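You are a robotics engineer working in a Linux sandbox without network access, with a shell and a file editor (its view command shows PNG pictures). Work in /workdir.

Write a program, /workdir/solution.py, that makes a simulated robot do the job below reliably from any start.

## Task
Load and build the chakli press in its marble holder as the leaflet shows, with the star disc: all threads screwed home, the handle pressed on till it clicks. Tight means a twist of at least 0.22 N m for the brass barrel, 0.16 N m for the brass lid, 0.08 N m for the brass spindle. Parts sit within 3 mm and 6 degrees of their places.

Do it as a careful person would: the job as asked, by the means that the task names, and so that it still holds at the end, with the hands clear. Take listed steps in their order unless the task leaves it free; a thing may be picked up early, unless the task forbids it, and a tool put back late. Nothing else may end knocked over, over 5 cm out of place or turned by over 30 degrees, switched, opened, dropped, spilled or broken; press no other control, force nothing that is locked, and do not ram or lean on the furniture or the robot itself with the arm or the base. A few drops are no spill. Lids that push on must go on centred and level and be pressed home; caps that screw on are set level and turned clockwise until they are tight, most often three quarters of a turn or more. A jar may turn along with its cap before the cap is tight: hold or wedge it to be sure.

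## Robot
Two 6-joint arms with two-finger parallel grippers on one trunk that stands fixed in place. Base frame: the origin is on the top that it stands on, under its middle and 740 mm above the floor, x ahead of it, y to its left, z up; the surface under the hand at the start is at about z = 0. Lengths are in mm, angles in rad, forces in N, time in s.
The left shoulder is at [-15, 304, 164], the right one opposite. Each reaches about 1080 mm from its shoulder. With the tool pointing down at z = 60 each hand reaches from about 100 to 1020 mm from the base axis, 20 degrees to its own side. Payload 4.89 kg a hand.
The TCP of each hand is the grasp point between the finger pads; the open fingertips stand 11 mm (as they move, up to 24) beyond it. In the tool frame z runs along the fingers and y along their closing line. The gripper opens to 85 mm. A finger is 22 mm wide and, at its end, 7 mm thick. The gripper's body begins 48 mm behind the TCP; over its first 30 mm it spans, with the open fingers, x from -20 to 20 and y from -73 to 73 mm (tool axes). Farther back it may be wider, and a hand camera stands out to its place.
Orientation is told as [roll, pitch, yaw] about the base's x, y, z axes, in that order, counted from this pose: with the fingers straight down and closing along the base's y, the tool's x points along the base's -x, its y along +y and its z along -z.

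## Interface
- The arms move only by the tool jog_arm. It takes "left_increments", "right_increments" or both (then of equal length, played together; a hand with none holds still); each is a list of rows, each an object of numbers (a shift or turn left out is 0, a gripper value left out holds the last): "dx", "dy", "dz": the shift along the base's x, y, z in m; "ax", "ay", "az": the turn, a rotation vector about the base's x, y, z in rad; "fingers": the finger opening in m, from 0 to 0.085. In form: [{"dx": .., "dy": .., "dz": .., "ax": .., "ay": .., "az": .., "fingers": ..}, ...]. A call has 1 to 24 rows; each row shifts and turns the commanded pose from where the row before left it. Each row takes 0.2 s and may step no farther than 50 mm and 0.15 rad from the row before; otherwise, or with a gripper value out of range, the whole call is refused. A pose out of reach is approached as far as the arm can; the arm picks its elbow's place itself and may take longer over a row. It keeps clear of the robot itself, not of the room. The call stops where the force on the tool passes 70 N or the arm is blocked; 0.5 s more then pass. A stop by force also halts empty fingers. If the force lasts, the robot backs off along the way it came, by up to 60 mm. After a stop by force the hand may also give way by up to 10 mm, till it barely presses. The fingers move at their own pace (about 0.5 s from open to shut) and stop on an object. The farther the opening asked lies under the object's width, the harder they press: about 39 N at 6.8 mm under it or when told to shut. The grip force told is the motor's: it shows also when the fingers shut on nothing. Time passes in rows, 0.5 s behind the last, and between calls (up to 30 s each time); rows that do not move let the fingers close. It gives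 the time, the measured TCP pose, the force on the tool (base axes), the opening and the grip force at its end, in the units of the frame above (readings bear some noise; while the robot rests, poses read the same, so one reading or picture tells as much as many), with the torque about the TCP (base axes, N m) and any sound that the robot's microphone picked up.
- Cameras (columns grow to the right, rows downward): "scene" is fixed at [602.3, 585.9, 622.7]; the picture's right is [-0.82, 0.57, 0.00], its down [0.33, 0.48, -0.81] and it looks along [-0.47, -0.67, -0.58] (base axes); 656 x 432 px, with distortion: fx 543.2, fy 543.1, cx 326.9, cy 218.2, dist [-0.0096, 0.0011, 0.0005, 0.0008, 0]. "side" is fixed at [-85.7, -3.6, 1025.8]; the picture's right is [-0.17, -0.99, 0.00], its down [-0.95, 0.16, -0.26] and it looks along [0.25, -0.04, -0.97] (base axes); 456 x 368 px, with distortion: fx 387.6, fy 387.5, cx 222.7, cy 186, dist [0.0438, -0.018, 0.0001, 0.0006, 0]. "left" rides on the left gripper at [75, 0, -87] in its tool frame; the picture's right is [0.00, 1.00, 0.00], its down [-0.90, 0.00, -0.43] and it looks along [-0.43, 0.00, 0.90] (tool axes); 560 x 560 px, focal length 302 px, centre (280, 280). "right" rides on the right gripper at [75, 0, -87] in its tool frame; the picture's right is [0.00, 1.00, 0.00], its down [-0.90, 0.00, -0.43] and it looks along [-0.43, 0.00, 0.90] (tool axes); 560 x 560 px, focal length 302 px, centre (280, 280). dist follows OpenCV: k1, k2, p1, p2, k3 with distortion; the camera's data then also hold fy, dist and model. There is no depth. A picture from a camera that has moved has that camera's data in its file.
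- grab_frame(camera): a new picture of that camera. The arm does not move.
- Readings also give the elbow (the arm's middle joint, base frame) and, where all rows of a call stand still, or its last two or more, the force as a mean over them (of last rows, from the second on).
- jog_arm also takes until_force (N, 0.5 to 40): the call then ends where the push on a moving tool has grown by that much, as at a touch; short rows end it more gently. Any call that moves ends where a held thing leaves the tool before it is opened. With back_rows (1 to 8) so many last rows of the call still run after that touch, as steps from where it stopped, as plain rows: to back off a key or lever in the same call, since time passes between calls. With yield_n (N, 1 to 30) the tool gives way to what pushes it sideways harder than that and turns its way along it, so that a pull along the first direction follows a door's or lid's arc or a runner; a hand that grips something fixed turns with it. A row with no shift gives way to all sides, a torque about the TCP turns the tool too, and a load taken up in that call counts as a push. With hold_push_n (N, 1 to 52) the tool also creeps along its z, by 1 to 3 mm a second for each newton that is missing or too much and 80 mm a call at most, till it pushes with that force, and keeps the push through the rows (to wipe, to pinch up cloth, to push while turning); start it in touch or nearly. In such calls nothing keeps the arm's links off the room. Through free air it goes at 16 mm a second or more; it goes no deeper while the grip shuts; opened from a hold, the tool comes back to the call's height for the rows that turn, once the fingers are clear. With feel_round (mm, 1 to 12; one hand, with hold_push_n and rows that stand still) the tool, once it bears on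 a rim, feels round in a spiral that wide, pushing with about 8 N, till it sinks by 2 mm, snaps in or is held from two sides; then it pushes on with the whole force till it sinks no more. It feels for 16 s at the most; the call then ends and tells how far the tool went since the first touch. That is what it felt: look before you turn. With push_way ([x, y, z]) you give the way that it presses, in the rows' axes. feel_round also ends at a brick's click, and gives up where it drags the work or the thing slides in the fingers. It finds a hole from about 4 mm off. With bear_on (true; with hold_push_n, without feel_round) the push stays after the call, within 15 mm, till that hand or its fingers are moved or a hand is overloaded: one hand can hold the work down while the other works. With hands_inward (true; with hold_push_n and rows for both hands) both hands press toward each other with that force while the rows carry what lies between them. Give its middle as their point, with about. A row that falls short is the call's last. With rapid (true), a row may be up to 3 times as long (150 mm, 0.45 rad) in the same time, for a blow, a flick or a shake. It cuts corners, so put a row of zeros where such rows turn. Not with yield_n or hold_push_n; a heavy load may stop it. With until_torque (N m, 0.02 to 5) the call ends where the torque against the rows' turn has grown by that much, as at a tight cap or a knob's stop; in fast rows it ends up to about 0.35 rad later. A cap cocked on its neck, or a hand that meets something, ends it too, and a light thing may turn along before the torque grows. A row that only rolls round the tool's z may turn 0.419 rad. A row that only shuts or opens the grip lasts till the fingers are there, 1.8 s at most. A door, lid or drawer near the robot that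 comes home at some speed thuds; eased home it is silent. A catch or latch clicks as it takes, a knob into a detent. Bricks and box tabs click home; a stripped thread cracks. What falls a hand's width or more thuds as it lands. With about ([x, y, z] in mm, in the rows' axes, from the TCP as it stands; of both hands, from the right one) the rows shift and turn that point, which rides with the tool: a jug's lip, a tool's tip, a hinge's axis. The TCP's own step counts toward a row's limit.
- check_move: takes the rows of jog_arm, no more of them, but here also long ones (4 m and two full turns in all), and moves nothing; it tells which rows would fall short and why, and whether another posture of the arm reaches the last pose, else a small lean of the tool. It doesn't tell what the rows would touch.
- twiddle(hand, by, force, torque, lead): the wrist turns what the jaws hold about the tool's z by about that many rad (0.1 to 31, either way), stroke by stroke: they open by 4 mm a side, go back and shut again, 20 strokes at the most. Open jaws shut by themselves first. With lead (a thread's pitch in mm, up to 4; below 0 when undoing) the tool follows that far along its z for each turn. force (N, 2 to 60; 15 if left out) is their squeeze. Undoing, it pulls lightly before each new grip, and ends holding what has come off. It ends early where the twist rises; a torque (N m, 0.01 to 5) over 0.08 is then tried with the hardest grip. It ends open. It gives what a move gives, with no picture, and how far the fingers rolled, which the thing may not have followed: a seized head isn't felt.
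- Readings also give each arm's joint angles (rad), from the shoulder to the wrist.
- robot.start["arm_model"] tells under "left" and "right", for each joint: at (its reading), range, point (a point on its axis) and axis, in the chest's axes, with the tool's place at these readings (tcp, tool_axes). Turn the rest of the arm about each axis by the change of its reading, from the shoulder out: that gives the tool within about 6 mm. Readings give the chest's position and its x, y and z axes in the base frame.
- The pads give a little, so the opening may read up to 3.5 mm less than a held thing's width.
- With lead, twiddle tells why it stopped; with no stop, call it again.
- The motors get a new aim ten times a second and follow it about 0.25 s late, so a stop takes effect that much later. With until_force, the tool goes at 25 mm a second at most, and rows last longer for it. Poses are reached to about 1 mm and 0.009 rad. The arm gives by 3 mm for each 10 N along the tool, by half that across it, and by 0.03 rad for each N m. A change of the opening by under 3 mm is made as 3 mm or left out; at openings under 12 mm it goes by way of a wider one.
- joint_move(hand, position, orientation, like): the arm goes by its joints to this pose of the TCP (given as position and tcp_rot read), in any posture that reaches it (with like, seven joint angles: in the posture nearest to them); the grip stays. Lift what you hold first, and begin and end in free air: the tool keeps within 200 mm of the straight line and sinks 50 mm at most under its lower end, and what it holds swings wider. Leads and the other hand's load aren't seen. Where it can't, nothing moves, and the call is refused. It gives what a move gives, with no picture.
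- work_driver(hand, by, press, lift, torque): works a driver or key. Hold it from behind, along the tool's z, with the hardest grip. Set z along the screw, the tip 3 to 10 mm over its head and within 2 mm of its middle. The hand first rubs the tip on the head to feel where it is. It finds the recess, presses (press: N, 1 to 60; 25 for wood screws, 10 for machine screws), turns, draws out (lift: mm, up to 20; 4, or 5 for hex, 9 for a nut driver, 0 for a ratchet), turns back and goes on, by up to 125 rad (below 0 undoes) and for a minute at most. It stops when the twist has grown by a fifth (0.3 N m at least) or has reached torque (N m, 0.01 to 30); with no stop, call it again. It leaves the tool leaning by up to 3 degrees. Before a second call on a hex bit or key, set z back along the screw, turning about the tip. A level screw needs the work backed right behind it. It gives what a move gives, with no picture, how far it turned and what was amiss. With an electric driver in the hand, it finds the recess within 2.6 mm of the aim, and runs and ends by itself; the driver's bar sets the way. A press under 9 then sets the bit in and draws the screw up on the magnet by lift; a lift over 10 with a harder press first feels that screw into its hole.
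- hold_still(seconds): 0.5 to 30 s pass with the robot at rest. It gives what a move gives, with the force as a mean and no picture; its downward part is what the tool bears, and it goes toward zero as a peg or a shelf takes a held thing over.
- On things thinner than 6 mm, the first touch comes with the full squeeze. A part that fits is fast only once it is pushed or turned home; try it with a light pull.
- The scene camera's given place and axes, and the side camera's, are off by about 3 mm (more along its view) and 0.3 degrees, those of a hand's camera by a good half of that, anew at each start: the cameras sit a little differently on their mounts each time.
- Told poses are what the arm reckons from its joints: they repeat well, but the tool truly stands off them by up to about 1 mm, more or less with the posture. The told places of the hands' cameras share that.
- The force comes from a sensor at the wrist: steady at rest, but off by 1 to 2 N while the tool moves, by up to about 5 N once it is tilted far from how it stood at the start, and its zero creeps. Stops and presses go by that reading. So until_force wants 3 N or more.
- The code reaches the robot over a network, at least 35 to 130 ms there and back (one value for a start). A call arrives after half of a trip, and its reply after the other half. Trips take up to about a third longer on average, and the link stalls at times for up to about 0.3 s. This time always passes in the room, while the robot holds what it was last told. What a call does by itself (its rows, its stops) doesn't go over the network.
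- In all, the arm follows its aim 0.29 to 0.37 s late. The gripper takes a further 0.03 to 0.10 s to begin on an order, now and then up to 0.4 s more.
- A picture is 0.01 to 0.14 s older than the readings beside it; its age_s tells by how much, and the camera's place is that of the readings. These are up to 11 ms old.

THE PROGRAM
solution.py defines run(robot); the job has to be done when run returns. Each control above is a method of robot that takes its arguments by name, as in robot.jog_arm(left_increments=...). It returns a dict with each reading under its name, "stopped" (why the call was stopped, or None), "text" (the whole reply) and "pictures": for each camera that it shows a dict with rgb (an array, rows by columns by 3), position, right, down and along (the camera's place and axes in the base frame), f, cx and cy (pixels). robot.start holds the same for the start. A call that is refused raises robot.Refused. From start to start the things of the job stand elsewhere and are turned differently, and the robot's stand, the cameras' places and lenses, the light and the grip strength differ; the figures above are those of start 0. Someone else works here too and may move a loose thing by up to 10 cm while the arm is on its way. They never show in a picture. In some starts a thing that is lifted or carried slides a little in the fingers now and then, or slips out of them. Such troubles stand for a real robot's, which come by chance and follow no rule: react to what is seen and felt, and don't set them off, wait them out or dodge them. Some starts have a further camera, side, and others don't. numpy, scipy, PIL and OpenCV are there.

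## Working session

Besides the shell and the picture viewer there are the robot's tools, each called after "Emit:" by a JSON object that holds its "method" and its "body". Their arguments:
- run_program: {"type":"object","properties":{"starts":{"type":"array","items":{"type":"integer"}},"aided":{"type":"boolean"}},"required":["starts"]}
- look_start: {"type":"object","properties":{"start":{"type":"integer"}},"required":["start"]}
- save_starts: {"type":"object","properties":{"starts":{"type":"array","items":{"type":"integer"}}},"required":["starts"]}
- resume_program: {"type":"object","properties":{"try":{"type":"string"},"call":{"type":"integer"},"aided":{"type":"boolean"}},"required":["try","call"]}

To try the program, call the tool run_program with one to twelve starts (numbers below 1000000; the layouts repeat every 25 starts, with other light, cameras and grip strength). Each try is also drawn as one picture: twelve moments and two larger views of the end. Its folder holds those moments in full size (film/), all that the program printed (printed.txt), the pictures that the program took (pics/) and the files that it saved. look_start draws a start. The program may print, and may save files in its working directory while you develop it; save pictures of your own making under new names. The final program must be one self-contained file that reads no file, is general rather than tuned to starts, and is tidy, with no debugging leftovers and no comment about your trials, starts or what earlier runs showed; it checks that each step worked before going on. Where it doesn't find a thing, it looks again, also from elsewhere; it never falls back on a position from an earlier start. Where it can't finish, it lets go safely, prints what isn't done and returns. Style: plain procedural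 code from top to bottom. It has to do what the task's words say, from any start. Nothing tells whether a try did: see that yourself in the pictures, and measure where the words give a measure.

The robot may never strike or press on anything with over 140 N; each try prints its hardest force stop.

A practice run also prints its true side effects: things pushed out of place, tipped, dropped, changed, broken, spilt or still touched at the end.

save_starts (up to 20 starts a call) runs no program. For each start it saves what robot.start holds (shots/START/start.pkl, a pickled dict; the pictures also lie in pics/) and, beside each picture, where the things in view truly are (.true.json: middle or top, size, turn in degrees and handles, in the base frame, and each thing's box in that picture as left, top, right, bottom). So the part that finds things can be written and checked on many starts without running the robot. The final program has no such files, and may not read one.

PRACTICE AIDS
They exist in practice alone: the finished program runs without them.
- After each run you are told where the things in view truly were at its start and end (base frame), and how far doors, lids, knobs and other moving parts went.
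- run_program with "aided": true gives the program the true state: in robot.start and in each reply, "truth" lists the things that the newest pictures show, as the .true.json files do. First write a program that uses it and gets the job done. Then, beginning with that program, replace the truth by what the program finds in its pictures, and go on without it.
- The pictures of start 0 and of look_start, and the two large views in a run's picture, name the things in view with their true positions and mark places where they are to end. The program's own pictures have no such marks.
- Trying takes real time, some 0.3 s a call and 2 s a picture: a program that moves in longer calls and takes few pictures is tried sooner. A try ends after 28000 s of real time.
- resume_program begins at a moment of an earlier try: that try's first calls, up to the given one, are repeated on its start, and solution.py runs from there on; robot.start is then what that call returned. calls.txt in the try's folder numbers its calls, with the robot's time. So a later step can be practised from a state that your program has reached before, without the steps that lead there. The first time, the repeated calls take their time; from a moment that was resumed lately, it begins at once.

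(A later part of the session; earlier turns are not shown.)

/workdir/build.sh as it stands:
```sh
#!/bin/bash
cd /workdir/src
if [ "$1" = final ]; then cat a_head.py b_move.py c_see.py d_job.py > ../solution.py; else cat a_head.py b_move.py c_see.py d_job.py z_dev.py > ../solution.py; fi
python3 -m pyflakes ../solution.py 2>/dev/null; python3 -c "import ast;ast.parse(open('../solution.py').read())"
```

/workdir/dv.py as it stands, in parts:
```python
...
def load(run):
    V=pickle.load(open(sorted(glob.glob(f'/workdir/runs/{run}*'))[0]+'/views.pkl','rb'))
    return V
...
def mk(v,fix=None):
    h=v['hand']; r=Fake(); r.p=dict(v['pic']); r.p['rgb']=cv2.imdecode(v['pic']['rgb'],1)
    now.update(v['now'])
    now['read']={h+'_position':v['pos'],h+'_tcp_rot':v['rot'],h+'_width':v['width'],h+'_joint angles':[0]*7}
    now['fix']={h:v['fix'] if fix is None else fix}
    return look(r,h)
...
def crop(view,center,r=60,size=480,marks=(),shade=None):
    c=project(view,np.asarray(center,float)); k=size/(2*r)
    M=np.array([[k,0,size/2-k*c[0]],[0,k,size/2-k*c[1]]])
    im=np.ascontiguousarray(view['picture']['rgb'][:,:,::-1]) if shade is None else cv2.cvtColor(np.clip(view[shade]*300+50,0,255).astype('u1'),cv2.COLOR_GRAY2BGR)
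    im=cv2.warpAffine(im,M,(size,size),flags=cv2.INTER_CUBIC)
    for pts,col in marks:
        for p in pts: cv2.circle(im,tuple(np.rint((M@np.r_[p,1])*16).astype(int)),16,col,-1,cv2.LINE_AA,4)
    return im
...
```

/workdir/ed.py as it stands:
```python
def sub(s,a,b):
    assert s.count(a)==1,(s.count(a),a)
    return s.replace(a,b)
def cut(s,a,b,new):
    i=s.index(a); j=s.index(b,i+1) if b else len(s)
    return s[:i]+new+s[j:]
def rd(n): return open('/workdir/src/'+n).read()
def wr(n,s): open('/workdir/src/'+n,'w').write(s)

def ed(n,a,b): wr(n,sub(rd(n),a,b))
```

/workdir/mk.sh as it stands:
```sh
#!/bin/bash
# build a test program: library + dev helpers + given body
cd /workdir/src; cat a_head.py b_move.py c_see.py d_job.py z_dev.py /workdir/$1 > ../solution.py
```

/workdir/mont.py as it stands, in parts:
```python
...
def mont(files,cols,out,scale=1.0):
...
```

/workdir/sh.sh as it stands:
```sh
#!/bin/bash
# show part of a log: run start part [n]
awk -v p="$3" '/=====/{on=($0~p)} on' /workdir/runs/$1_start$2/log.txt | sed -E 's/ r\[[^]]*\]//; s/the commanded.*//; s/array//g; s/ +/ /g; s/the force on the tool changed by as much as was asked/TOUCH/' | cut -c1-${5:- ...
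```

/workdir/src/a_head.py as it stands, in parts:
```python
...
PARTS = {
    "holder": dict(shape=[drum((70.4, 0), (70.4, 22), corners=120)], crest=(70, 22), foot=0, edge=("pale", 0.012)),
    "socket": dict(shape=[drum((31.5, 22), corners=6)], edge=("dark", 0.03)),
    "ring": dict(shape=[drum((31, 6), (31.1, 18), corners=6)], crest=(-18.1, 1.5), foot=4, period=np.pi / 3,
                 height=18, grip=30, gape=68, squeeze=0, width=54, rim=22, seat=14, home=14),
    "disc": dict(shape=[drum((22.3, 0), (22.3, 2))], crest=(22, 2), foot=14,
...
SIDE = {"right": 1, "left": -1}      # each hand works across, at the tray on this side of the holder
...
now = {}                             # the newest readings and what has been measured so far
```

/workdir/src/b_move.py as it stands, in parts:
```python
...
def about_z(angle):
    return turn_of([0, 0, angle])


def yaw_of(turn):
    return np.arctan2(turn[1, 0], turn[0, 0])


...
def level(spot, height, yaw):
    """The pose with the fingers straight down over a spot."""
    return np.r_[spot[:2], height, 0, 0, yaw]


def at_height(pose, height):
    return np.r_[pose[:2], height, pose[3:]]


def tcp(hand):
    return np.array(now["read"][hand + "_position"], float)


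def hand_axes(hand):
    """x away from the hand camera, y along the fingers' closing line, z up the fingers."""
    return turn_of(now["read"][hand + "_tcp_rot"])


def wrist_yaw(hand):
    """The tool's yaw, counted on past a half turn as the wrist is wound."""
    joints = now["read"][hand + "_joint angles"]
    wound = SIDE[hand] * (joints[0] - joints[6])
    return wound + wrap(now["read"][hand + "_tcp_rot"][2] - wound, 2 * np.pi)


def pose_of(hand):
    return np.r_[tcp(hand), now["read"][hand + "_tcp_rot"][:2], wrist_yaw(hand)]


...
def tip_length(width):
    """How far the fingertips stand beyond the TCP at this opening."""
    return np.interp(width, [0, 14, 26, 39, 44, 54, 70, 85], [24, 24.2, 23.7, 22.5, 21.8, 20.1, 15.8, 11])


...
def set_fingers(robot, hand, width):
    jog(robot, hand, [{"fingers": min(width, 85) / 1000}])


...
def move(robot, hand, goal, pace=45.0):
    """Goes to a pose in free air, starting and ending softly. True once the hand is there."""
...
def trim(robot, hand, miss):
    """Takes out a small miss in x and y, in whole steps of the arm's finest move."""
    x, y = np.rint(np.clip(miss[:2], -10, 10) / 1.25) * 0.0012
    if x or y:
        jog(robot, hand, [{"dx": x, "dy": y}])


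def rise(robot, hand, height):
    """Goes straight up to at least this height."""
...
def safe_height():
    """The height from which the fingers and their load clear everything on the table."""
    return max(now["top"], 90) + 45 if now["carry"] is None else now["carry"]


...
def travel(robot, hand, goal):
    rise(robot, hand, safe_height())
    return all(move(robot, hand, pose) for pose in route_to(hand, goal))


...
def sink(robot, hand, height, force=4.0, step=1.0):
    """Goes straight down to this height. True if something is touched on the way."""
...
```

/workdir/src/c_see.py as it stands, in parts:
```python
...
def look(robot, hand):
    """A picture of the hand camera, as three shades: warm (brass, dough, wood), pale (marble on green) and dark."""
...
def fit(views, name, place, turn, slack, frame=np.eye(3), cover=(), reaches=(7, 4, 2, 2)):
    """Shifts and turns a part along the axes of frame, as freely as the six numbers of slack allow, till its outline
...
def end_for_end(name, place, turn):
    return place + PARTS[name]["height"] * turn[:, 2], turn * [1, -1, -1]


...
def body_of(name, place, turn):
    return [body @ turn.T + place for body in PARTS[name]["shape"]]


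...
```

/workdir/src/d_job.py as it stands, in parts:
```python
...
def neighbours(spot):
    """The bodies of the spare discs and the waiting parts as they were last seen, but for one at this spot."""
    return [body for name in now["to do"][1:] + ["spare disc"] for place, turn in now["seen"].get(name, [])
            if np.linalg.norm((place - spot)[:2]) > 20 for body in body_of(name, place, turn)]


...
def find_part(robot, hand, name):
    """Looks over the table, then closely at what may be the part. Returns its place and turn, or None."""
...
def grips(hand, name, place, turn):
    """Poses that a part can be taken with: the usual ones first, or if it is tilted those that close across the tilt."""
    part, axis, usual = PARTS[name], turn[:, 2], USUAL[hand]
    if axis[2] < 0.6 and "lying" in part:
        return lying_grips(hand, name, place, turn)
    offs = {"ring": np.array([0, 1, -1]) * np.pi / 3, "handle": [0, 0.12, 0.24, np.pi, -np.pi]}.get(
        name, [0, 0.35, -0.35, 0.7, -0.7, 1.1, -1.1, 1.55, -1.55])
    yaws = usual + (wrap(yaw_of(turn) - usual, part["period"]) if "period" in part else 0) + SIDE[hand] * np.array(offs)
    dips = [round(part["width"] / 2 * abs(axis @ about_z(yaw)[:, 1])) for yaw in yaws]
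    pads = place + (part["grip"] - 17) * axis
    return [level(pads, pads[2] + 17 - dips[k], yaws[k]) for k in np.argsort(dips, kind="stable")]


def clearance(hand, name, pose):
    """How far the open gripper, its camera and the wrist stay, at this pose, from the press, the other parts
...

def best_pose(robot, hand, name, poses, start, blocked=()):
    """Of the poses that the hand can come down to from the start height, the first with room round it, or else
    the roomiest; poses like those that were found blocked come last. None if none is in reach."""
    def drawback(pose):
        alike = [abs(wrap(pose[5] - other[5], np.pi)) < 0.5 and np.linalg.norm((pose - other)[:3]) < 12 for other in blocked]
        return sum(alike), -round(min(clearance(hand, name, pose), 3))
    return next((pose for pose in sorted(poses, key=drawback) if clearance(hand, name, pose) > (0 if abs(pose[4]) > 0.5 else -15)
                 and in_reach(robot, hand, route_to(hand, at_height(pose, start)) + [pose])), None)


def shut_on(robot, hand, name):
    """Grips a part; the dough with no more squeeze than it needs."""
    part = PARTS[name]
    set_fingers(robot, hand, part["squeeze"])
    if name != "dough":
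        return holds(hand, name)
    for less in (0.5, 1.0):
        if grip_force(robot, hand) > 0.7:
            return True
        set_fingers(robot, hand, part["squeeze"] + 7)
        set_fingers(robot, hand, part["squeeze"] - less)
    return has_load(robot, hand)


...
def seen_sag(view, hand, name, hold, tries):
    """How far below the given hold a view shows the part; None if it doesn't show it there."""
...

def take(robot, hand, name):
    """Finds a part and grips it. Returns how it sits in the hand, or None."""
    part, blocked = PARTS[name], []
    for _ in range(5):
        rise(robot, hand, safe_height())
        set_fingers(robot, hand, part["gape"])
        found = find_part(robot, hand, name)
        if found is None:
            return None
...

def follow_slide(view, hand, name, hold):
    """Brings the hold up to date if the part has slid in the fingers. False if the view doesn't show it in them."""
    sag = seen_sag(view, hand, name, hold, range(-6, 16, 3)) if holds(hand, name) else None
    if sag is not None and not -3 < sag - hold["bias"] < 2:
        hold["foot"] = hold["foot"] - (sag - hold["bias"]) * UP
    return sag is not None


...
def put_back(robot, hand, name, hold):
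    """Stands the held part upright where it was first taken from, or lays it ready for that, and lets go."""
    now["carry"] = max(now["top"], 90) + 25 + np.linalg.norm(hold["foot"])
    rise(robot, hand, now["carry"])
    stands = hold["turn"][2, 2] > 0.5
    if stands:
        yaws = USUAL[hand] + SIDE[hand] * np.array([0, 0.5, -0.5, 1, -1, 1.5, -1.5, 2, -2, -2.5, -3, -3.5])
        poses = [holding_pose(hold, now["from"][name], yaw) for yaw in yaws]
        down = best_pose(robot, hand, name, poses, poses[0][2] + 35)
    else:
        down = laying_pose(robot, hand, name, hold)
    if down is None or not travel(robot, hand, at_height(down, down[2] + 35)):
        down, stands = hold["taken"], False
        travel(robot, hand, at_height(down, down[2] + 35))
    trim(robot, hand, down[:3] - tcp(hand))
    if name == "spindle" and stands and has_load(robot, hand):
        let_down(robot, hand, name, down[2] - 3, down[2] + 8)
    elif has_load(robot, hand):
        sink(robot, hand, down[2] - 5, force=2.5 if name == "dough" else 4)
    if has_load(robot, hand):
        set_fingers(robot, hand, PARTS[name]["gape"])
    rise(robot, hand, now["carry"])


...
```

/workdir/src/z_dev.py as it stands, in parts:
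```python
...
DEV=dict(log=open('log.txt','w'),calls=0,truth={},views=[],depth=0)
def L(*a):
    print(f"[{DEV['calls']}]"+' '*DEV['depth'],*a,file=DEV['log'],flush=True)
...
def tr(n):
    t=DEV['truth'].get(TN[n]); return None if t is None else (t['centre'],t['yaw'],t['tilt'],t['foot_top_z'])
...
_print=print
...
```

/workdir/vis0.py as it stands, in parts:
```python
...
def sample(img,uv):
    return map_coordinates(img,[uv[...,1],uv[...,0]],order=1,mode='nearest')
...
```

View /workdir/v/m.png

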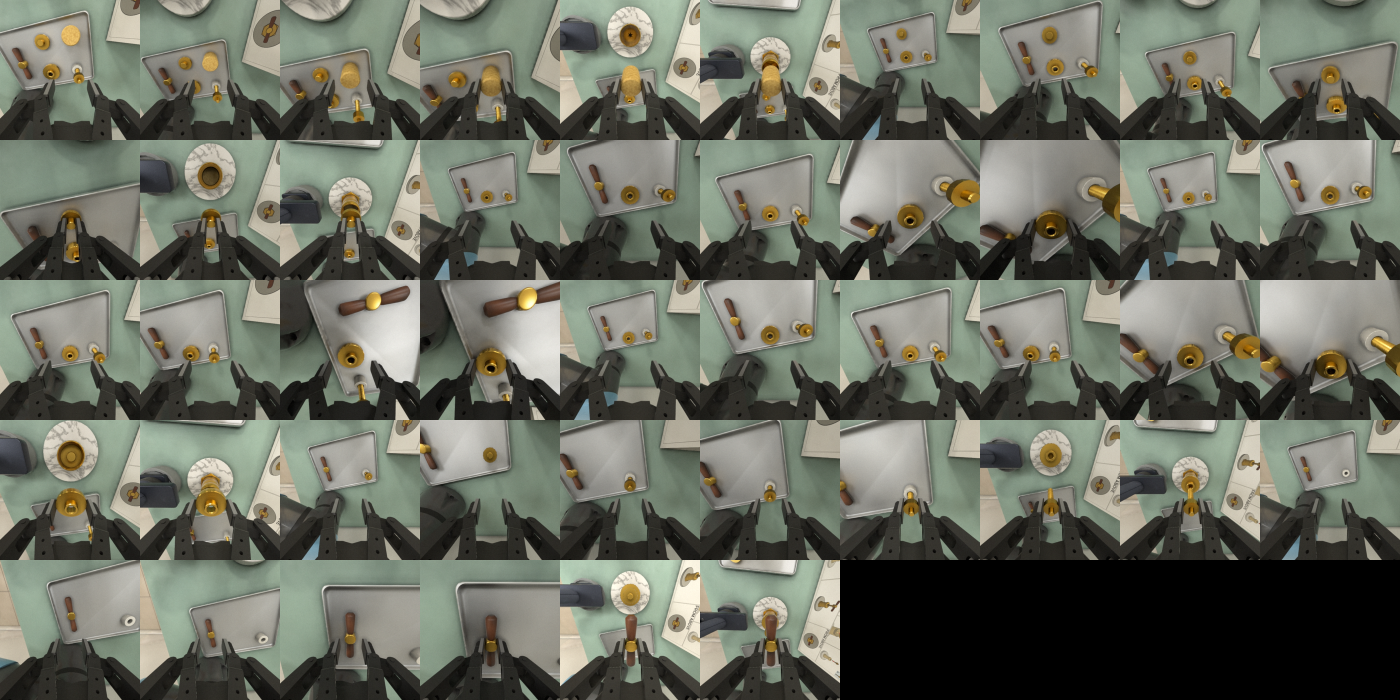

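```bash
cd /workdir && cat > e7.py <<'EOF'
from ed import *
ed('d_job.py','''    """Poses that a part can be taken with: the usual ones first, or if it is tilted those that close across the tilt."""''',
'''    """Poses that a part can be taken with, the usual ones first. On a tilted part the fingers close across the tilt."""''')
ed('d_job.py','''    return [level(pads, pads[2] + 17 - dips[k], yaws[k]) for k in np.argsort(dips, kind="stable")]
''','''    return [level(pads, pads[2] + 17 - dips[k], yaws[k]) for k in np.argsort(dips, kind="stable") if dips[k] <= min(dips) + 3]
''')
ed('d_job.py','''def shut_on(''','''def hover(robot, hand, name, pose, height):
    """Goes over a pose at this height, or higher if the hand has no room there. True once it is there."""
    while height < safe_height() and clearance(hand, name, at_height(pose, height)) < 0:
        height += 10
    return travel(robot, hand, at_height(pose, height))


def shut_on(''')
s=rd('d_job.py')
s=cut(s,'def take(','def follow_slide(','''def hold_of(robot, hand, name, place, turn):
    """How a part that has just been gripped at this place and turn sits in the hand."""
    if turn[:, 2] @ hand_axes(hand)[:, 2] < 0:
        place, turn = end_for_end(name, place, turn)
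    upright = turn[2, 2] > 0.999
    now["from"].setdefault(name, place if upright else np.r_[place[:2], 4])
    hold = dict(foot=(place - tcp(hand)) @ hand_axes(hand) * [1, 0, 1], turn=hand_axes(hand).T @ turn,
                upright=upright, taken=pose_of(hand))
    if upright:
        hold["turn"] = about_z(0 if name == "ring" else yaw_of(turn) - wrist_yaw(hand))
        hold["bias"] = seen_sag(look(robot, hand), hand, name, hold, [0]) or 0
    return hold


def take(robot, hand, name):
    """Finds a part and grips it. Returns how it sits in the hand, or None."""
    part, failed = PARTS[name], []
    for _ in range(5):
        rise(robot, hand, safe_height())
        set_fingers(robot, hand, part["gape"])
        found = find_part(robot, hand, name)
        if found is None:
            return None
        place, turn = found
        start = np.vstack(body_of(name, place, turn))[:, 2].max() + tip_length(part["gape"]) + 10
        grip = best_pose(robot, hand, name, grips(hand, name, place, turn), start, failed)
        if grip is None or not hover(robot, hand, name, grip, start):
            continue
        again, _, share = fit([look(robot, hand)], name, place, turn, [3, 3, 0, 0, 0, 0.03], cover=neighbours(place))
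        if share > 0.35 and np.linalg.norm(again - place) < 5:
            trim(robot, hand, grip[:3] - tcp(hand))
            sink(robot, hand, grip[2], force=6, step=3)
            if tcp(hand)[2] < grip[2] + 6 and shut_on(robot, hand, name):
                return hold_of(robot, hand, name, place, turn)
            set_fingers(robot, hand, part["gape"])
        failed.append(grip)
    return None


''')
s=sub(s,'''poses, start, blocked=()):''','''poses, start, failed=()):''')
s=sub(s,'''poses like those that were found blocked come last.''','''poses like those that have failed come last.''')
s=sub(s,'''for other in blocked]''','''for other in failed]''')
s=sub(s,'''    if down is None or not travel(robot, hand, at_height(down, down[2] + 35)):
        down, stands = hold["taken"], False
        travel(robot, hand, at_height(down, down[2] + 35))
''','''    if down is None or not hover(robot, hand, name, down, down[2] + 35):
        down, stands = hold["taken"], False
        hover(robot, hand, name, down, down[2] + 35)
''')
wr('d_job.py',s)
EOF
python3 e7.py && ./build.sh && grep -h "best_pose" runs/040_*/log.txt | cut -c1-150 | head
```

```text
[240]  best_pose  [ 122.71 -260.82   27.      0.      0.     -0.87] clear [2, 0, -2, 1, 16, 6, 33, -2, 37]
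[266]  best_pose  [ 123.22 -259.96   27.      0.      0.     -0.87] clear [1, 0, -3, 1, 16, 6, 33, -2, 37]
[257]  best_pose  [ 118.86 -271.86   27.      0.      0.     -1.22] clear [0, 2, 3, -3, 23, 10, 36, -2, 35]
[249]  best_pose  [ 124.31 -262.68   27.      0.      0.     -0.87] clear [1, 1, 0, -1, 20, 10, 35, -2, 37]
[243]  best_pose  [ 165.08 -280.4    27.     -0.      0.     -0.87] clear [2, 0, -3, 2, 15, 4, 32, -2, 37]
```

```bash
cd /workdir && cat > drop2.py <<'EOF'

# ---- dev only: injected drops in the lift
import random
RND=random.Random(); PLAN={}; ARMED=[None]
def plan(robot):
    RND.seed(int(np.asarray(robot.start['pictures']['scene']['rgb']).sum())+SEED)
    for n in RND.sample(POOL,COUNT)+ALWAYS: PLAN[n]=(RND.choice([1,2,3]),RND.uniform(*SPEED.get(n,(6,22))),RND.uniform(0,6.28))
    L('NOTE plan',{k:np.round(v,1).tolist() for k,v in PLAN.items()})
_carry_in=carry_in
def carry_in(robot,h,n,hold):
    ARMED[0]=n if n in PLAN else None
    return _carry_in(robot,h,n,hold)
_jog=jog
def jog(robot,h,rows,**o):
    n=ARMED[0]
    if n and len(rows)>2 and rows[0].get('dz',0)>0:
        k,v,a=PLAN.pop(n); ARMED[0]=None
        rows=[dict(r) for r in rows]+[{},{},{},{}]; rows[k+1]['fingers']=(PARTS[n]['width']+8)/1000; rows[k+4]['fingers']=PARTS[n]['squeeze']/1000
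        for r in rows[k:k+3]: r['dx']=v*np.cos(a)/1000*0.5; r['dy']=v*np.sin(a)/1000*0.5
        r=_jog(robot,h,rows,**o); _jog(robot,h,[{}]*4); look(robot,h); L('NOTE dropped',n,tr(n)); return r
    return _jog(robot,h,rows,**o)
_run0=_run
def _run(robot):
    plan(robot); _run0(robot)
EOF
(echo 'SEED=7; POOL=["ring","barrel","dough","piston","lid"]; COUNT=2; ALWAYS=["spindle"]; SPEED={"spindle":(0,6),"barrel":(5,25)}'; cat drop2.py) > tb.py; ./mk.sh tb.py
```

```text
(no output)
```

Emit:
{"method": "run_program", "body": {"starts": [99,100,101,102,103,104,105,106,107,108], "aided": true}}

```text
start 99: the program ran to its end; ended at 747 s after 550 calls; force stops 0; side effects: none; picture: runs/045_start99/film.png
truly, at the start (base frame, mm): marble holder middle [178.0, 7.0, 11.0], turned -104.0 degrees; brass ring middle [221.0, 272.0, 13.0], turned -91.0 degrees; star disc middle [111.0, 231.0, 15.0], turned -91.0 degrees; chilled dough log middle [250.0, -195.0, 32.0], turned -93.0 degrees; brass piston middle [173.0, -191.0, 16.0], turned -93.0 degrees; brass barrel middle [220.0, 185.0, 47.0], turned -91.0 degrees; brass lid middle [166.0, -281.0, 16.0], turned -93.0 degrees; brass spindle middle [245.0, -288.0, 45.0], turned -93.0 degrees; wooden handle middle [93.0, -235.0, 13.0], turned -93.0 degrees; press leaflet middle [458.0, 16.0, 133.0], turned -87.0 degrees; spindle tray middle [173.0, -239.0, 13.0], turned -93.0 degrees
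truly, at the end (base frame, mm): marble holder middle [178.0, 8.0, 11.0], turned -105.0 degrees; brass ring middle [178.0, 8.0, 23.0], turned -106.0 degrees; star disc middle [177.0, 8.0, 18.0], turned -93.0 degrees; chilled dough log middle [178.0, 7.0, 47.0], turned -94.0 degrees; brass piston middle [178.0, 8.0, 87.0], turned -94.0 degrees; brass barrel middle [178.0, 8.0, 61.0], turned -101.0 degrees; brass lid middle [178.0, 8.0, 106.0], turned -94.0 degrees; brass spindle middle [178.0, 8.0, 145.0], turned -95.0 degrees; wooden handle middle [178.0, 8.0, 183.0], turned -104.0 degrees; ribbon disc middle [86.0, 176.0, 15.0], turned -91.0 degrees; press leaflet middle [458.0, 16.0, 133.0], turned -87.0 degrees; disc tray middle [158.0, 231.0, 7.0], turned -91.0 degrees; spindle tray middle [173.0, -239.0, 13.0], turned -93.0 degrees; sev disc middle [87.0, 286.0, 15.0], turned -91.0 degrees
The press is loaded and built.

start 100: the program ran to its end; ended at 788 s after 545 calls; force stops 0; side effects: none; picture: runs/045_start100/film.png
truly, at the start (base frame, mm): marble holder middle [182.0, 2.0, 11.0], turned -83.0 degrees; brass ring middle [239.0, 269.0, 13.0], turned -90.0 degrees; star disc middle [130.0, 227.0, 15.0], turned -90.0 degrees; chilled dough log middle [248.0, -195.0, 32.0], turned -92.0 degrees; brass piston middle [171.0, -192.0, 16.0], turned -92.0 degrees; brass barrel middle [239.0, 182.0, 47.0], turned -90.0 degrees; brass lid middle [164.0, -282.0, 16.0], turned -92.0 degrees; brass spindle middle [244.0, -288.0, 45.0], turned -92.0 degrees; wooden handle middle [91.0, -237.0, 13.0], turned -92.0 degrees; press leaflet middle [483.0, -21.0, 133.0], turned -96.0 degrees; spindle tray middle [171.0, -240.0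, 13.0], turned -92.0 degrees
truly, at the end (base frame, mm): marble holder middle [181.0, 2.0, 11.0], turned -83.0 degrees; brass ring middle [181.0, 2.0, 23.0], turned -85.0 degrees; star disc middle [182.0, 2.0, 18.0], turned -91.0 degrees; chilled dough log middle [180.0, 1.0, 47.0], turned -94.0 degrees; brass piston middle [181.0, 2.0, 87.0], turned -95.0 degrees; brass barrel middle [181.0, 2.0, 61.0], turned -101.0 degrees; brass lid middle [181.0, 2.0, 106.0], turned -92.0 degrees; brass spindle middle [181.0, 2.0, 145.0], turned -84.0 degrees; wooden handle middle [181.0, 2.0, 183.0], turned -82.0 degrees; ribbon disc middle [105.0, 172.0, 15.0], turned -90.0 degrees; press leaflet middle [483.0, -21.0, 133.0], turned -96.0 degrees; disc tray middle [177.0, 227.0, 7.0], turned -90.0 degrees; spindle tray middle [171.0, -240.0, 13.0], turned -92.0 degrees; sev disc middle [105.0, 282.0, 15.0], turned -90.0 degrees
The press is loaded and built.

start 101: the program ran to its end; ended at 804 s after 551 calls; force stops 0; side effects: none; picture: runs/045_start101/film.png
truly, at the start (base frame, mm): marble holder middle [189.0, -9.0, 11.0], turned -58.0 degrees; brass ring middle [241.0, 273.0, 13.0], turned -88.0 degrees; star disc middle [133.0, 227.0, 15.0], turned -88.0 degrees; chilled dough log middle [260.0, -174.0, 32.0], turned -92.0 degrees; brass piston middle [183.0, -171.0, 16.0], turned -92.0 degrees; brass barrel middle [244.0, 186.0, 47.0], turned -88.0 degrees; brass lid middle [176.0, -261.0, 16.0], turned -92.0 degrees; brass spindle middle [256.0, -267.0, 45.0], turned -92.0 degrees; wooden handle middle [103.0, -216.0, 13.0], turned -92.0 degrees; press leaflet middle [455.0, 19.0, 133.0], turned -94.0 degrees; spindle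 tray middle [183.0, -219.0, 13.0], turned -92.0 degrees
truly, at the end (base frame, mm): marble holder middle [189.0, -8.0, 11.0], turned -58.0 degrees; brass ring middle [189.0, -8.0, 23.0], turned -120.0 degrees; star disc middle [189.0, -8.0, 18.0], turned -90.0 degrees; chilled dough log middle [188.0, -9.0, 47.0], turned -94.0 degrees; brass piston middle [189.0, -8.0, 87.0], turned -94.0 degrees; brass barrel middle [189.0, -8.0, 61.0], turned -98.0 degrees; brass lid middle [189.0, -8.0, 106.0], turned -93.0 degrees; brass spindle middle [189.0, -8.0, 145.0], turned -99.0 degrees; wooden handle middle [189.0, -8.0, 183.0], turned -117.0 degrees; press leaflet middle [455.0, 19.0, 133.0], turned -94.0 degrees; ribbon disc middle [111.0, 171.0, 15.0], turned -88.0 degrees; spindle tray middle [183.0, -219.0, 13.0], turned -92.0 degrees; disc tray middle [180.0, 229.0, 7.0], turned -88.0 degrees; sev disc middle [106.0, 281.0, 15.0], turned -88.0 degrees
The press is loaded and built.

start 102: the program ran to its end; ended at 740 s after 525 calls; force stops 0; side effects: none; picture: runs/045_start102/film.png
truly, at the start (base frame, mm): marble holder middle [173.0, 17.0, 11.0], turned -101.0 degrees; brass ring middle [223.0, 288.0, 13.0], turned -97.0 degrees; star disc middle [110.0, 260.0, 15.0], turned -97.0 degrees; chilled dough log middle [264.0, -184.0, 32.0], turned -92.0 degrees; brass piston middle [187.0, -181.0, 16.0], turned -92.0 degrees; brass barrel middle [213.0, 202.0, 47.0], turned -97.0 degrees; brass lid middle [181.0, -271.0, 16.0], turned -92.0 degrees; brass spindle middle [260.0, -277.0, 45.0], turned -92.0 degrees; wooden handle middle [107.0, -226.0, 13.0], turned -92.0 degrees; press leaflet middle [442.0, -11.0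, 133.0], turned -90.0 degrees; spindle tray middle [187.0, -229.0, 13.0], turned -92.0 degrees
truly, at the end (base frame, mm): marble holder middle [173.0, 17.0, 11.0], turned -101.0 degrees; brass ring middle [173.0, 17.0, 23.0], turned -103.0 degrees; star disc middle [172.0, 17.0, 18.0], turned -104.0 degrees; chilled dough log middle [173.0, 17.0, 47.0], turned -93.0 degrees; brass piston middle [172.0, 17.0, 87.0], turned -91.0 degrees; brass barrel middle [173.0, 17.0, 61.0], turned -110.0 degrees; brass lid middle [173.0, 17.0, 106.0], turned -135.0 degrees; brass spindle middle [173.0, 17.0, 145.0], turned -85.0 degrees; wooden handle middle [173.0, 17.0, 183.0], turned -101.0 degrees; press leaflet middle [442.0, -11.0, 133.0], turned -90.0 degrees; ribbon disc middle [78.0, 208.0, 15.0], turned -97.0 degrees; disc tray middle [157.0, 254.0, 7.0], turned -97.0 degrees; spindle tray middle [188.0, -229.0, 13.0], turned -92.0 degrees; sev disc middle [92.0, 317.0, 15.0], turned -97.0 degrees
The press is loaded and built.

start 103: the program ran to its end; ended at 788 s after 581 calls; force stops 0; side effects: none; picture: runs/045_start103/film.png
truly, at the start (base frame, mm): marble holder middle [139.0, 5.0, 11.0], turned -84.0 degrees; brass ring middle [172.0, 270.0, 13.0], turned -91.0 degrees; star disc middle [62.0, 230.0, 15.0], turned -91.0 degrees; chilled dough log middle [214.0, -189.0, 32.0], turned -96.0 degrees; brass piston middle [137.0, -181.0, 16.0], turned -96.0 degrees; brass barrel middle [170.0, 183.0, 47.0], turned -91.0 degrees; brass lid middle [124.0, -270.0, 16.0], turned -96.0 degrees; brass spindle middle [203.0, -282.0, 45.0], turned -96.0 degrees; wooden handle middle [54.0, -220.0, 13.0], turned -96.0 degrees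; press leaflet middle [393.0, 0.0, 133.0], turned -93.0 degrees; spindle tray middle [134.0, -229.0, 13.0], turned -96.0 degrees
truly, at the end (base frame, mm): marble holder middle [140.0, 5.0, 11.0], turned -84.0 degrees; brass ring middle [140.0, 4.0, 23.0], turned -85.0 degrees; star disc middle [140.0, 4.0, 18.0], turned -93.0 degrees; chilled dough log middle [141.0, 4.0, 47.0], turned -101.0 degrees; brass piston middle [141.0, 5.0, 87.0], turned -101.0 degrees; brass barrel middle [140.0, 4.0, 61.0], turned -105.0 degrees; brass lid middle [140.0, 4.0, 106.0], turned -139.0 degrees; brass spindle middle [140.0, 4.0, 145.0], turned -104.0 degrees; wooden handle middle [140.0, 4.0, 183.0], turned -83.0 degrees; press leaflet middle [393.0, 0.0, 133.0], turned -93.0 degrees; ribbon disc middle [36.0, 176.0, 15.0], turned -91.0 degrees; disc tray middle [109.0, 229.0, 7.0], turned -91.0 degrees; spindle tray middle [134.0, -229.0, 13.0], turned -96.0 degrees; sev disc middle [39.0, 286.0, 15.0], turned -91.0 degrees
The press is loaded and built.

start 104: the program ran to its end; ended at 137 s after 113 calls; force stops 0; side effects: none; picture: runs/045_start104/film.png
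truly, at the start (base frame, mm): marble holder middle [150.0, -6.0, 11.0], turned -91.0 degrees; brass ring middle [180.0, 269.0, 13.0], turned -90.0 degrees; star disc middle [71.0, 227.0, 15.0], turned -90.0 degrees; chilled dough log middle [210.0, -179.0, 32.0], turned -94.0 degrees; brass piston middle [133.0, -174.0, 16.0], turned -94.0 degrees; brass barrel middle [180.0, 182.0, 47.0], turned -90.0 degrees; brass lid middle [124.0, -263.0, 16.0], turned -94.0 degrees; brass spindle middle [204.0, -272.0, 45.0], turned -94.0 degrees; wooden handle middle [52.0, -216.0, 13.0], turned -94.0 degrees; press leaflet middle [411.0, 31.0, 133.0], turned -86.0 degrees
truly, at the end (base frame, mm): marble holder middle [150.0, -6.0, 11.0], turned -91.0 degrees; brass ring middle [150.0, -5.0, 23.0], turned -90.0 degrees; star disc middle [153.0, -6.0, 24.0], turned -91.0 degrees; chilled dough log middle [210.0, -179.0, 32.0], turned -94.0 degrees; brass piston middle [133.0, -174.0, 16.0], turned -94.0 degrees; brass barrel middle [180.0, 182.0, 47.0], turned -90.0 degrees; brass lid middle [124.0, -263.0, 16.0], turned -94.0 degrees; brass spindle middle [204.0, -272.0, 45.0], turned -94.0 degrees; wooden handle middle [52.0, -216.0, 13.0], turned -94.0 degrees; ribbon disc middle [46.0, 172.0, 15.0], turned -90.0 degrees; press leaflet middle [411.0, 31.0, 133.0], turned -86.0 degrees; spindle tray middle [132.0, -222.0, 13.0], turned -94.0 degrees; disc tray middle [118.0, 227.0, 7.0], turned -90.0 degrees; sev disc middle [46.0, 282.0, 15.0], turned -90.0 degrees
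Stopped at the disc: it is not at its height. Not done: disc, barrel, dough, piston, lid, spindle, handle.

start 105: the program ran to its end; ended at 985 s after 676 calls; force stops 0; side effects: none; picture: runs/045_start105/film.png
truly, at the start (base frame, mm): marble holder middle [174.0, -14.0, 11.0], turned -111.0 degrees; brass ring middle [235.0, 267.0, 13.0], turned -86.0 degrees; star disc middle [130.0, 217.0, 15.0], turned -86.0 degrees; chilled dough log middle [238.0, -172.0, 32.0], turned -85.0 degrees; brass piston middle [161.0, -178.0, 16.0], turned -85.0 degrees; brass barrel middle [242.0, 180.0, 47.0], turned -86.0 degrees; brass lid middle [165.0, -268.0, 16.0], turned -85.0 degrees; brass spindle middle [245.0, -265.0, 45.0], turned -85.0 degrees; wooden handle middle [87.0, -232.0, 13.0], turned -85.0 degrees; press leaflet middle [480.0, -27.0, 133.0], turned -95.0 degrees; spindle tray middle [167.0, -226.0, 13.0], turned -85.0 degrees
truly, at the end (base frame, mm): marble holder middle [176.0, -14.0, 11.0], turned -112.0 degrees; brass ring middle [176.0, -14.0, 23.0], turned -114.0 degrees; star disc middle [177.0, -14.0, 18.0], turned -87.0 degrees; chilled dough log middle [177.0, -14.0, 47.0], turned -84.0 degrees; brass piston middle [177.0, -14.0, 87.0], turned -76.0 degrees; brass barrel middle [176.0, -14.0, 61.0], turned -99.0 degrees; brass lid middle [176.0, -14.0, 106.0], turned -49.0 degrees; brass spindle middle [176.0, -14.0, 145.0], turned -15.0 degrees; wooden handle middle [176.0, -14.0, 183.0], turned -111.0 degrees; ribbon disc middle [109.0, 160.0, 15.0], turned -86.0 degrees; spindle tray middle [167.0, -227.0, 13.0], turned -86.0 degrees; press leaflet middle [480.0, -27.0, 133.0], turned -95.0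 degrees; disc tray middle [176.0, 220.0, 7.0], turned -86.0 degrees; sev disc middle [101.0, 270.0, 15.0], turned -86.0 degrees
The press is loaded and built.

start 106: the program ran to its end; ended at 756 s after 528 calls; force stops 0; side effects: none; picture: runs/045_start106/film.png
truly, at the start (base frame, mm): marble holder middle [146.0, 22.0, 11.0], turned -73.0 degrees; brass ring middle [169.0, 289.0, 13.0], turned -88.0 degrees; star disc middle [62.0, 243.0, 15.0], turned -88.0 degrees; chilled dough log middle [177.0, -167.0, 32.0], turned -80.0 degrees; brass piston middle [102.0, -181.0, 16.0], turned -80.0 degrees; brass barrel middle [172.0, 202.0, 47.0], turned -88.0 degrees; brass lid middle [114.0, -270.0, 16.0], turned -80.0 degrees; brass spindle middle [194.0, -259.0, 45.0], turned -80.0 degrees; wooden handle middle [33.0, -241.0, 13.0], turned -80.0 degrees; press leaflet middle [437.0, -6.0, 133.0], turned -99.0 degrees; spindle tray middle [112.0, -227.0, 13.0], turned -80.0 degrees
truly, at the end (base frame, mm): marble holder middle [147.0, 22.0, 11.0], turned -73.0 degrees; brass ring middle [147.0, 22.0, 23.0], turned -74.0 degrees; star disc middle [148.0, 22.0, 18.0], turned -89.0 degrees; chilled dough log middle [149.0, 21.0, 47.0], turned -76.0 degrees; brass piston middle [148.0, 22.0, 87.0], turned -78.0 degrees; brass barrel middle [147.0, 22.0, 61.0], turned -99.0 degrees; brass lid middle [147.0, 22.0, 106.0], turned -73.0 degrees; brass spindle middle [147.0, 22.0, 145.0], turned -50.0 degrees; wooden handle middle [147.0, 22.0, 183.0], turned -72.0 degrees; ribbon disc middle [39.0, 188.0, 15.0], turned -88.0 degrees; press leaflet middle [437.0, -6.0, 133.0], turned -99.0 degrees; disc tray middle [109.0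, 245.0, 7.0], turned -88.0 degrees; spindle tray middle [112.0, -228.0, 13.0], turned -80.0 degrees; sev disc middle [35.0, 298.0, 15.0], turned -88.0 degrees
The press is loaded and built.

start 107: the program ran to its end; ended at 765 s after 551 calls; force stops 0; side effects: none; picture: runs/045_start107/film.png
truly, at the start (base frame, mm): marble holder middle [146.0, 2.0, 11.0], turned -89.0 degrees; brass ring middle [172.0, 279.0, 13.0], turned -94.0 degrees; star disc middle [61.0, 244.0, 15.0], turned -94.0 degrees; chilled dough log middle [202.0, -170.0, 32.0], turned -78.0 degrees; brass piston middle [127.0, -186.0, 16.0], turned -78.0 degrees; brass barrel middle [167.0, 193.0, 47.0], turned -94.0 degrees; brass lid middle [143.0, -275.0, 16.0], turned -78.0 degrees; brass spindle middle [222.0, -261.0, 45.0], turned -78.0 degrees; wooden handle middle [61.0, -249.0, 13.0], turned -78.0 degrees; press leaflet middle [406.0, 23.0, 133.0], turned -93.0 degrees; spindle tray middle [139.0, -232.0, 13.0], turned -78.0 degrees
truly, at the end (base frame, mm): marble holder middle [146.0, 2.0, 11.0], turned -90.0 degrees; brass ring middle [146.0, 2.0, 23.0], turned -92.0 degrees; star disc middle [147.0, 2.0, 18.0], turned -96.0 degrees; chilled dough log middle [147.0, 2.0, 47.0], turned -80.0 degrees; brass piston middle [147.0, 3.0, 87.0], turned -78.0 degrees; brass barrel middle [146.0, 2.0, 61.0], turned -107.0 degrees; brass lid middle [146.0, 2.0, 106.0], turned -78.0 degrees; brass spindle middle [146.0, 2.0, 145.0], turned -67.0 degrees; wooden handle middle [146.0, 2.0, 183.0], turned -94.0 degrees; press leaflet middle [406.0, 23.0, 133.0], turned -93.0 degrees; ribbon disc middle [33.0, 191.0, 15.0], turned -94.0 degrees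; spindle tray middle [139.0, -232.0, 13.0], turned -78.0 degrees; disc tray middle [108.0, 241.0, 7.0], turned -94.0 degrees; sev disc middle [39.0, 301.0, 15.0], turned -94.0 degrees
The press is loaded and built.

start 108: the program ran to its end; ended at 784 s after 536 calls; force stops 0; side effects: none; picture: runs/045_start108/film.png
truly, at the start (base frame, mm): marble holder middle [152.0, -25.0, 11.0], turned -94.0 degrees; brass ring middle [180.0, 269.0, 13.0], turned -90.0 degrees; star disc middle [71.0, 227.0, 15.0], turned -90.0 degrees; chilled dough log middle [188.0, -169.0, 32.0], turned -84.0 degrees; brass piston middle [111.0, -177.0, 16.0], turned -84.0 degrees; brass barrel middle [180.0, 182.0, 47.0], turned -90.0 degrees; brass lid middle [117.0, -267.0, 16.0], turned -84.0 degrees; brass spindle middle [197.0, -262.0, 45.0], turned -84.0 degrees; wooden handle middle [38.0, -232.0, 13.0], turned -84.0 degrees; press leaflet middle [402.0, 3.0, 133.0], turned -96.0 degrees; spindle tray middle [118.0, -224.0, 13.0], turned -84.0 degrees
truly, at the end (base frame, mm): marble holder middle [152.0, -26.0, 11.0], turned -94.0 degrees; brass ring middle [152.0, -26.0, 23.0], turned -97.0 degrees; star disc middle [153.0, -27.0, 18.0], turned -93.0 degrees; chilled dough log middle [154.0, -26.0, 47.0], turned -80.0 degrees; brass piston middle [153.0, -25.0, 87.0], turned -79.0 degrees; brass barrel middle [152.0, -26.0, 61.0], turned -101.0 degrees; brass lid middle [152.0, -26.0, 106.0], turned -81.0 degrees; brass spindle middle [152.0, -26.0, 145.0], turned -79.0 degrees; wooden handle middle [152.0, -26.0, 183.0], turned -94.0 degrees; press leaflet middle [402.0, 3.0, 133.0], turned -96.0 degrees; spindle tray middle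 [118.0, -224.0, 13.0], turned -84.0 degrees; ribbon disc middle [46.0, 172.0, 15.0], turned -90.0 degrees; disc tray middle [118.0, 227.0, 7.0], turned -90.0 degrees; sev disc middle [46.0, 282.0, 15.0], turned -90.0 degrees
The press is loaded and built.
```

```bash
cd /workdir && grep -hE "NOTE dropped" runs/045_start*/log.txt | sed 's/\.0//g; s/.*dropped//' | tr '\n' ';'; echo; ./sh.sh 045 104 ring 60 210 | tail -9; ./sh.sh 045 104 disc 50 230
```

```text
 ring ([238, 273, 13], -90, 0, [4, 22]); lid ([162, -279, 16], -93, 0, [4, 28]); spindle ([245, -287, 45], -84, 0, [4, 86]); barrel ([244, 184, 47], -86, 0, [4, 89]); dough ([263, -179, 32], -92, 0, [4, 60]); spindle ([256, -267, 45], -98, 0, [4, 86]); ring ([222, 280, 13], -99, 0, [4, 22]); lid ([185, -271, 16], -93, 0, [4, 28]); spindle ([261, -277, 45], -85, 0, [4, 86]); dough ([217, -197, 32], -102, 0, [4, 60]); piston ([134, -185, 16], -102, 0, [4, 28]); spindle ([203, -283, 45], -105, 0, [4, 86]); ring ([180, 265, 13], -89, 0, [4, 22]); ring ([235, 271, 13], -86, 0, [4, 22]); piston ([159, -183, 16], -79, 0, [4, 28]); spindle ([212, -260, 25], -99, 109, [-3, 53]); piston ([97, -186, 16], -78, 0, [4, 28]); lid ([111, -267, 16], -78, 0, [4, 28]); spindle ([194, -259, 45], -51, 0, [4, 86]); barrel ([182, 187, 47], -95, 0, [4, 89]); lid ([138, -273, 16], -77, 0, [4, 28]); spindle ([222, -260, 45], -62, 0, [4, 86]); piston ([114, -182, 16], -79, 0, [4, 28]); lid ([106, -266, 16], -84, 0, [4, 28]); spindle ([197, -262, 45], -78, 0, [4, 86]); barrel ([228, 186, 47], -91, 0, [4, 89]); dough ([259, -194, 32], -94, 0, [4, 60]); spindle ([246, -288, 45], -95, 0, [4, 86]);
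[66] aim [150.14 -4.42] holder [150.14 -4.42 0. ] socket 29.7
[68] follow_slide True ring foot0 [ -0.81 -0. -30.2 ] foot [ -0.81 -0. -30.2 ] TRUE (([ -2.14, -0.31, -29.7 ]), 0) p[149.7, -3.9, 139.7] F[-0.5, 0.6, -1.1] T[-0.05, -0.05, 0.01] w54.0 g39.8
[71] jog 14 {'dz': -0.001} p[149.6, -3.9, 49.5] F[0.0, 0.4, -0.9] T[-0.03, -0.01, 0.01] w54.0 g39.6 TOUCH; 
[71] sink True to 43.1 p[149.6, -3.9, 49.5] F[0.0, 0.4, -0.9] T[-0.03, -0.01, 0.01] w54.0 g39.6
[72] jog 8 {} p[149.4, -3.3, 43.8] F[1.8, 0.0, 5.1] T[0.03, -0.19, 0.0] w54.0 g40.0 None 
[72] set_in True foot [149.61 -4.11 13.6 ] axis [150.14 -4.42] [150.14 -4.42]
[77] jog 19 {'dz': -0.001} p[149.9, -4.5, 53.6] F[-0.1, 0.0, 0.4] T[0.02, 0.01, 0.0] w44.5 g0.1 TOUCH; 
[77] sink True to 50.3 p[149.9, -4.5, 53.6] F[-0.1, 0.0, 0.4] T[0.02, 0.01, 0.0] w44.5 g0.1
[77] PRINT ring: fingertips came down to 31.8 mm, its top belongs at 32 mm
[77] ===== disc t 99.1
[82] sightings disc [(1.0, [72.7, 226.9, 19.7], 0)] TRUE ([71.0, 227.0, 15.0], -90.0, 0, [14.0, 16.0])
[83] check: right hand would fall short: row 4, 5, 6 (row 4: the arm would meet the other arm; short by 8.0 mm and 0.0 rad; no clear posture reaches the last pose from here
[88] sightings disc [(1.0, [70.7, 227.9, 16.8], 0)] TRUE ([71.0, 227.0, 15.0], -90.0, 0, [14.0, 16.0])
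[88] find_part disc [70.6, 228.2, 15.0] yaw -0.0 TRUE ([71.0, 227.0, 15.0], -90.0, 0, [14.0, 16.0])
[94] sink False to 32.5 p[70.8, 227.5, 31.6] F[0.2, -0.1, -0.1] T[0.04, 0.02, -0.01] w58.5 g0.1
[96] take disc (([ 0.75, 0. , -17.6 ]), -1.574) p[70.8, 227.5, 31.6] F[0.1, -0.1, -0.2] T[0.04, 0.02, 0.01] w44.0 g24.2 TRUE (([ -0.47, -1.2 , -17.6 ]), 2)
[100] sightings holder [(0.97, [150.6, -4.4, 0.6], 0)] TRUE ([150.0, -6.0, 11.0], -91.0, 0, [0.0, 22.0])
[100] follow_slide True NOTE slide disc foot0 [ 0.75 0. -17.6 ] foot [ 0.75 0. -17.6 ] TRUE (([ -0.56, -0.43, -15.6 ]), 7) p[150.6, 70.5, 135.6] F[0.0, -0.5, -0.2] T[0.1, -0.01, -0.02] w44.0 g22.6
[100] aim [151.02 -4.43] holder [150.57 -4.41 0. ] socket 29.9
[103] follow_slide True NOTE slide disc foot0 [ 0.75 0. -17.6 ] foot [ 0.75 0. -14.16] TRUE (([ -1.27, -0.67, -15.9 ]), 7) p[151.3, -5.7, 134.9] F[-0.2, 0.0, -0.4] T[0.02, -0.04, -0.02] w44.0 g22.5
[106] sink False to 54.8 p[151.3, -5.0, 54.5] F[0.1, 0.0, -0.5] T[0.04, 0.01, -0.03] w44.0 g22.6
[106] set_in True foot [151.32 -4.22 40.34] axis [151.02 -4.43] [151.02 -4.43]
[111] jog 21 {'dz': -0.001} p[151.2, -4.0, 49.7] F[0.1, 0.1, 0.7] T[0.01, 0.01, -0.01] w0.0 g28.3 TOUCH; 
[111] sink True to 39.5 p[151.2, -4.0, 49.7] F[0.1, 0.1, 0.7] T[0.01, 0.01, -0.01] w0.0 g28.3
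[111] PRINT disc: fingertips came down to 25.7 mm, its top belongs at 19 mm
[113] PRINT Stopped at the disc: it is not at its height. Not done: disc, barrel, dough, piston, lid, spindle, handle.
[113] END t 137.2
```

```bash
cd /workdir && cat > tb.py <<'EOF'

def _run(robot):
    now.update({"read": robot.start, "to do": [], "fix": {hand: np.zeros(6) for hand in SIDE},"holder": np.array([150.6, -4.4, 0.0]), "top": 32, "carry": None, "seen": {}, "from": {}})
    h='right'
    rise(robot,h,100); set_fingers(robot,h,58)
    for yaw,z,b in ((1.57,80,30),(0.0,70,-10),(3.1,70,-10)):
        move(robot,h,level(now['holder']+about_z(yaw)@[b,0,0],z,yaw)); look(robot,h); _print(DEV['truth']['star disc'])
EOF
./mk.sh tb.py
```

```text
(no output)
```

Emit:
{"method": "resume_program", "body": {"try": "045_start104", "call": 111, "aided": true}}

```text
start 104: the program ran to its end; ended at 150 s after 9 calls; force stops 0; side effects: none; picture: runs/046_start104/film.png
truly, at the start (base frame, mm): marble holder middle [150.0, -6.0, 11.0], turned -91.0 degrees; brass ring middle [180.0, 269.0, 13.0], turned -90.0 degrees; star disc middle [71.0, 227.0, 15.0], turned -90.0 degrees; chilled dough log middle [210.0, -179.0, 32.0], turned -94.0 degrees; brass piston middle [133.0, -174.0, 16.0], turned -94.0 degrees; brass barrel middle [180.0, 182.0, 47.0], turned -90.0 degrees; brass lid middle [124.0, -263.0, 16.0], turned -94.0 degrees; brass spindle middle [204.0, -272.0, 45.0], turned -94.0 degrees; wooden handle middle [52.0, -216.0, 13.0], turned -94.0 degrees; press leaflet middle [411.0, 31.0, 133.0], turned -86.0 degrees
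truly, at the end (base frame, mm): marble holder middle [150.0, -6.0, 11.0], turned -91.0 degrees; brass ring middle [150.0, -5.0, 23.0], turned -90.0 degrees; star disc middle [153.0, -6.0, 24.0], turned -91.0 degrees; chilled dough log middle [210.0, -179.0, 32.0], turned -94.0 degrees; brass piston middle [133.0, -174.0, 16.0], turned -94.0 degrees; brass barrel middle [180.0, 182.0, 47.0], turned -90.0 degrees; brass lid middle [124.0, -263.0, 16.0], turned -94.0 degrees; brass spindle middle [204.0, -272.0, 45.0], turned -94.0 degrees; wooden handle middle [52.0, -216.0, 13.0], turned -94.0 degrees; ribbon disc middle [46.0, 172.0, 15.0], turned -90.0 degrees; spindle tray middle [132.0, -222.0, 13.0], turned -94.0 degrees; press leaflet middle [411.0, 31.0, 133.0], turned -86.0 degrees; disc tray middle [118.0, 227.0, 7.0], turned -90.0 degrees; sev disc middle [46.0, 282.0, 15.0], turned -90.0 degrees
{'name': 'star disc', 'centre': [153.0, -6.0, 24.0], 'size': [44.0, 44.0, 2.0], 'yaw': -91.0, 'tilt': 17, 'foot_top_z': [16.0, 31.0]}
{'name': 'star disc', 'centre': [153.0, -6.0, 24.0], 'size': [44.0, 44.0, 2.0], 'yaw': -91.0, 'tilt': 17, 'foot_top_z': [16.0, 31.0]}
{'name': 'star disc', 'centre': [153.0, -6.0, 24.0], 'size': [44.0, 44.0, 2.0], 'yaw': -91.0, 'tilt': 17, 'foot_top_z': [16.0, 31.0]}
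```

```bash
cd /workdir && cat > t11.py <<'EOF'
from dv import *
V=load('046_start104')
ims=[crop(mk(v),[150.5,-5,25],r=85,size=420) for v in V]
V=load('045_start104')
for v in V[-3:]:
    view=mk(v); ims.append(crop(view,np.array(v['pos'])-[0,0,17],r=70,size=420))
mont.mont(ims,3,'v/m.png')
EOF
python3 t11.py
```

```text
(no output)
```

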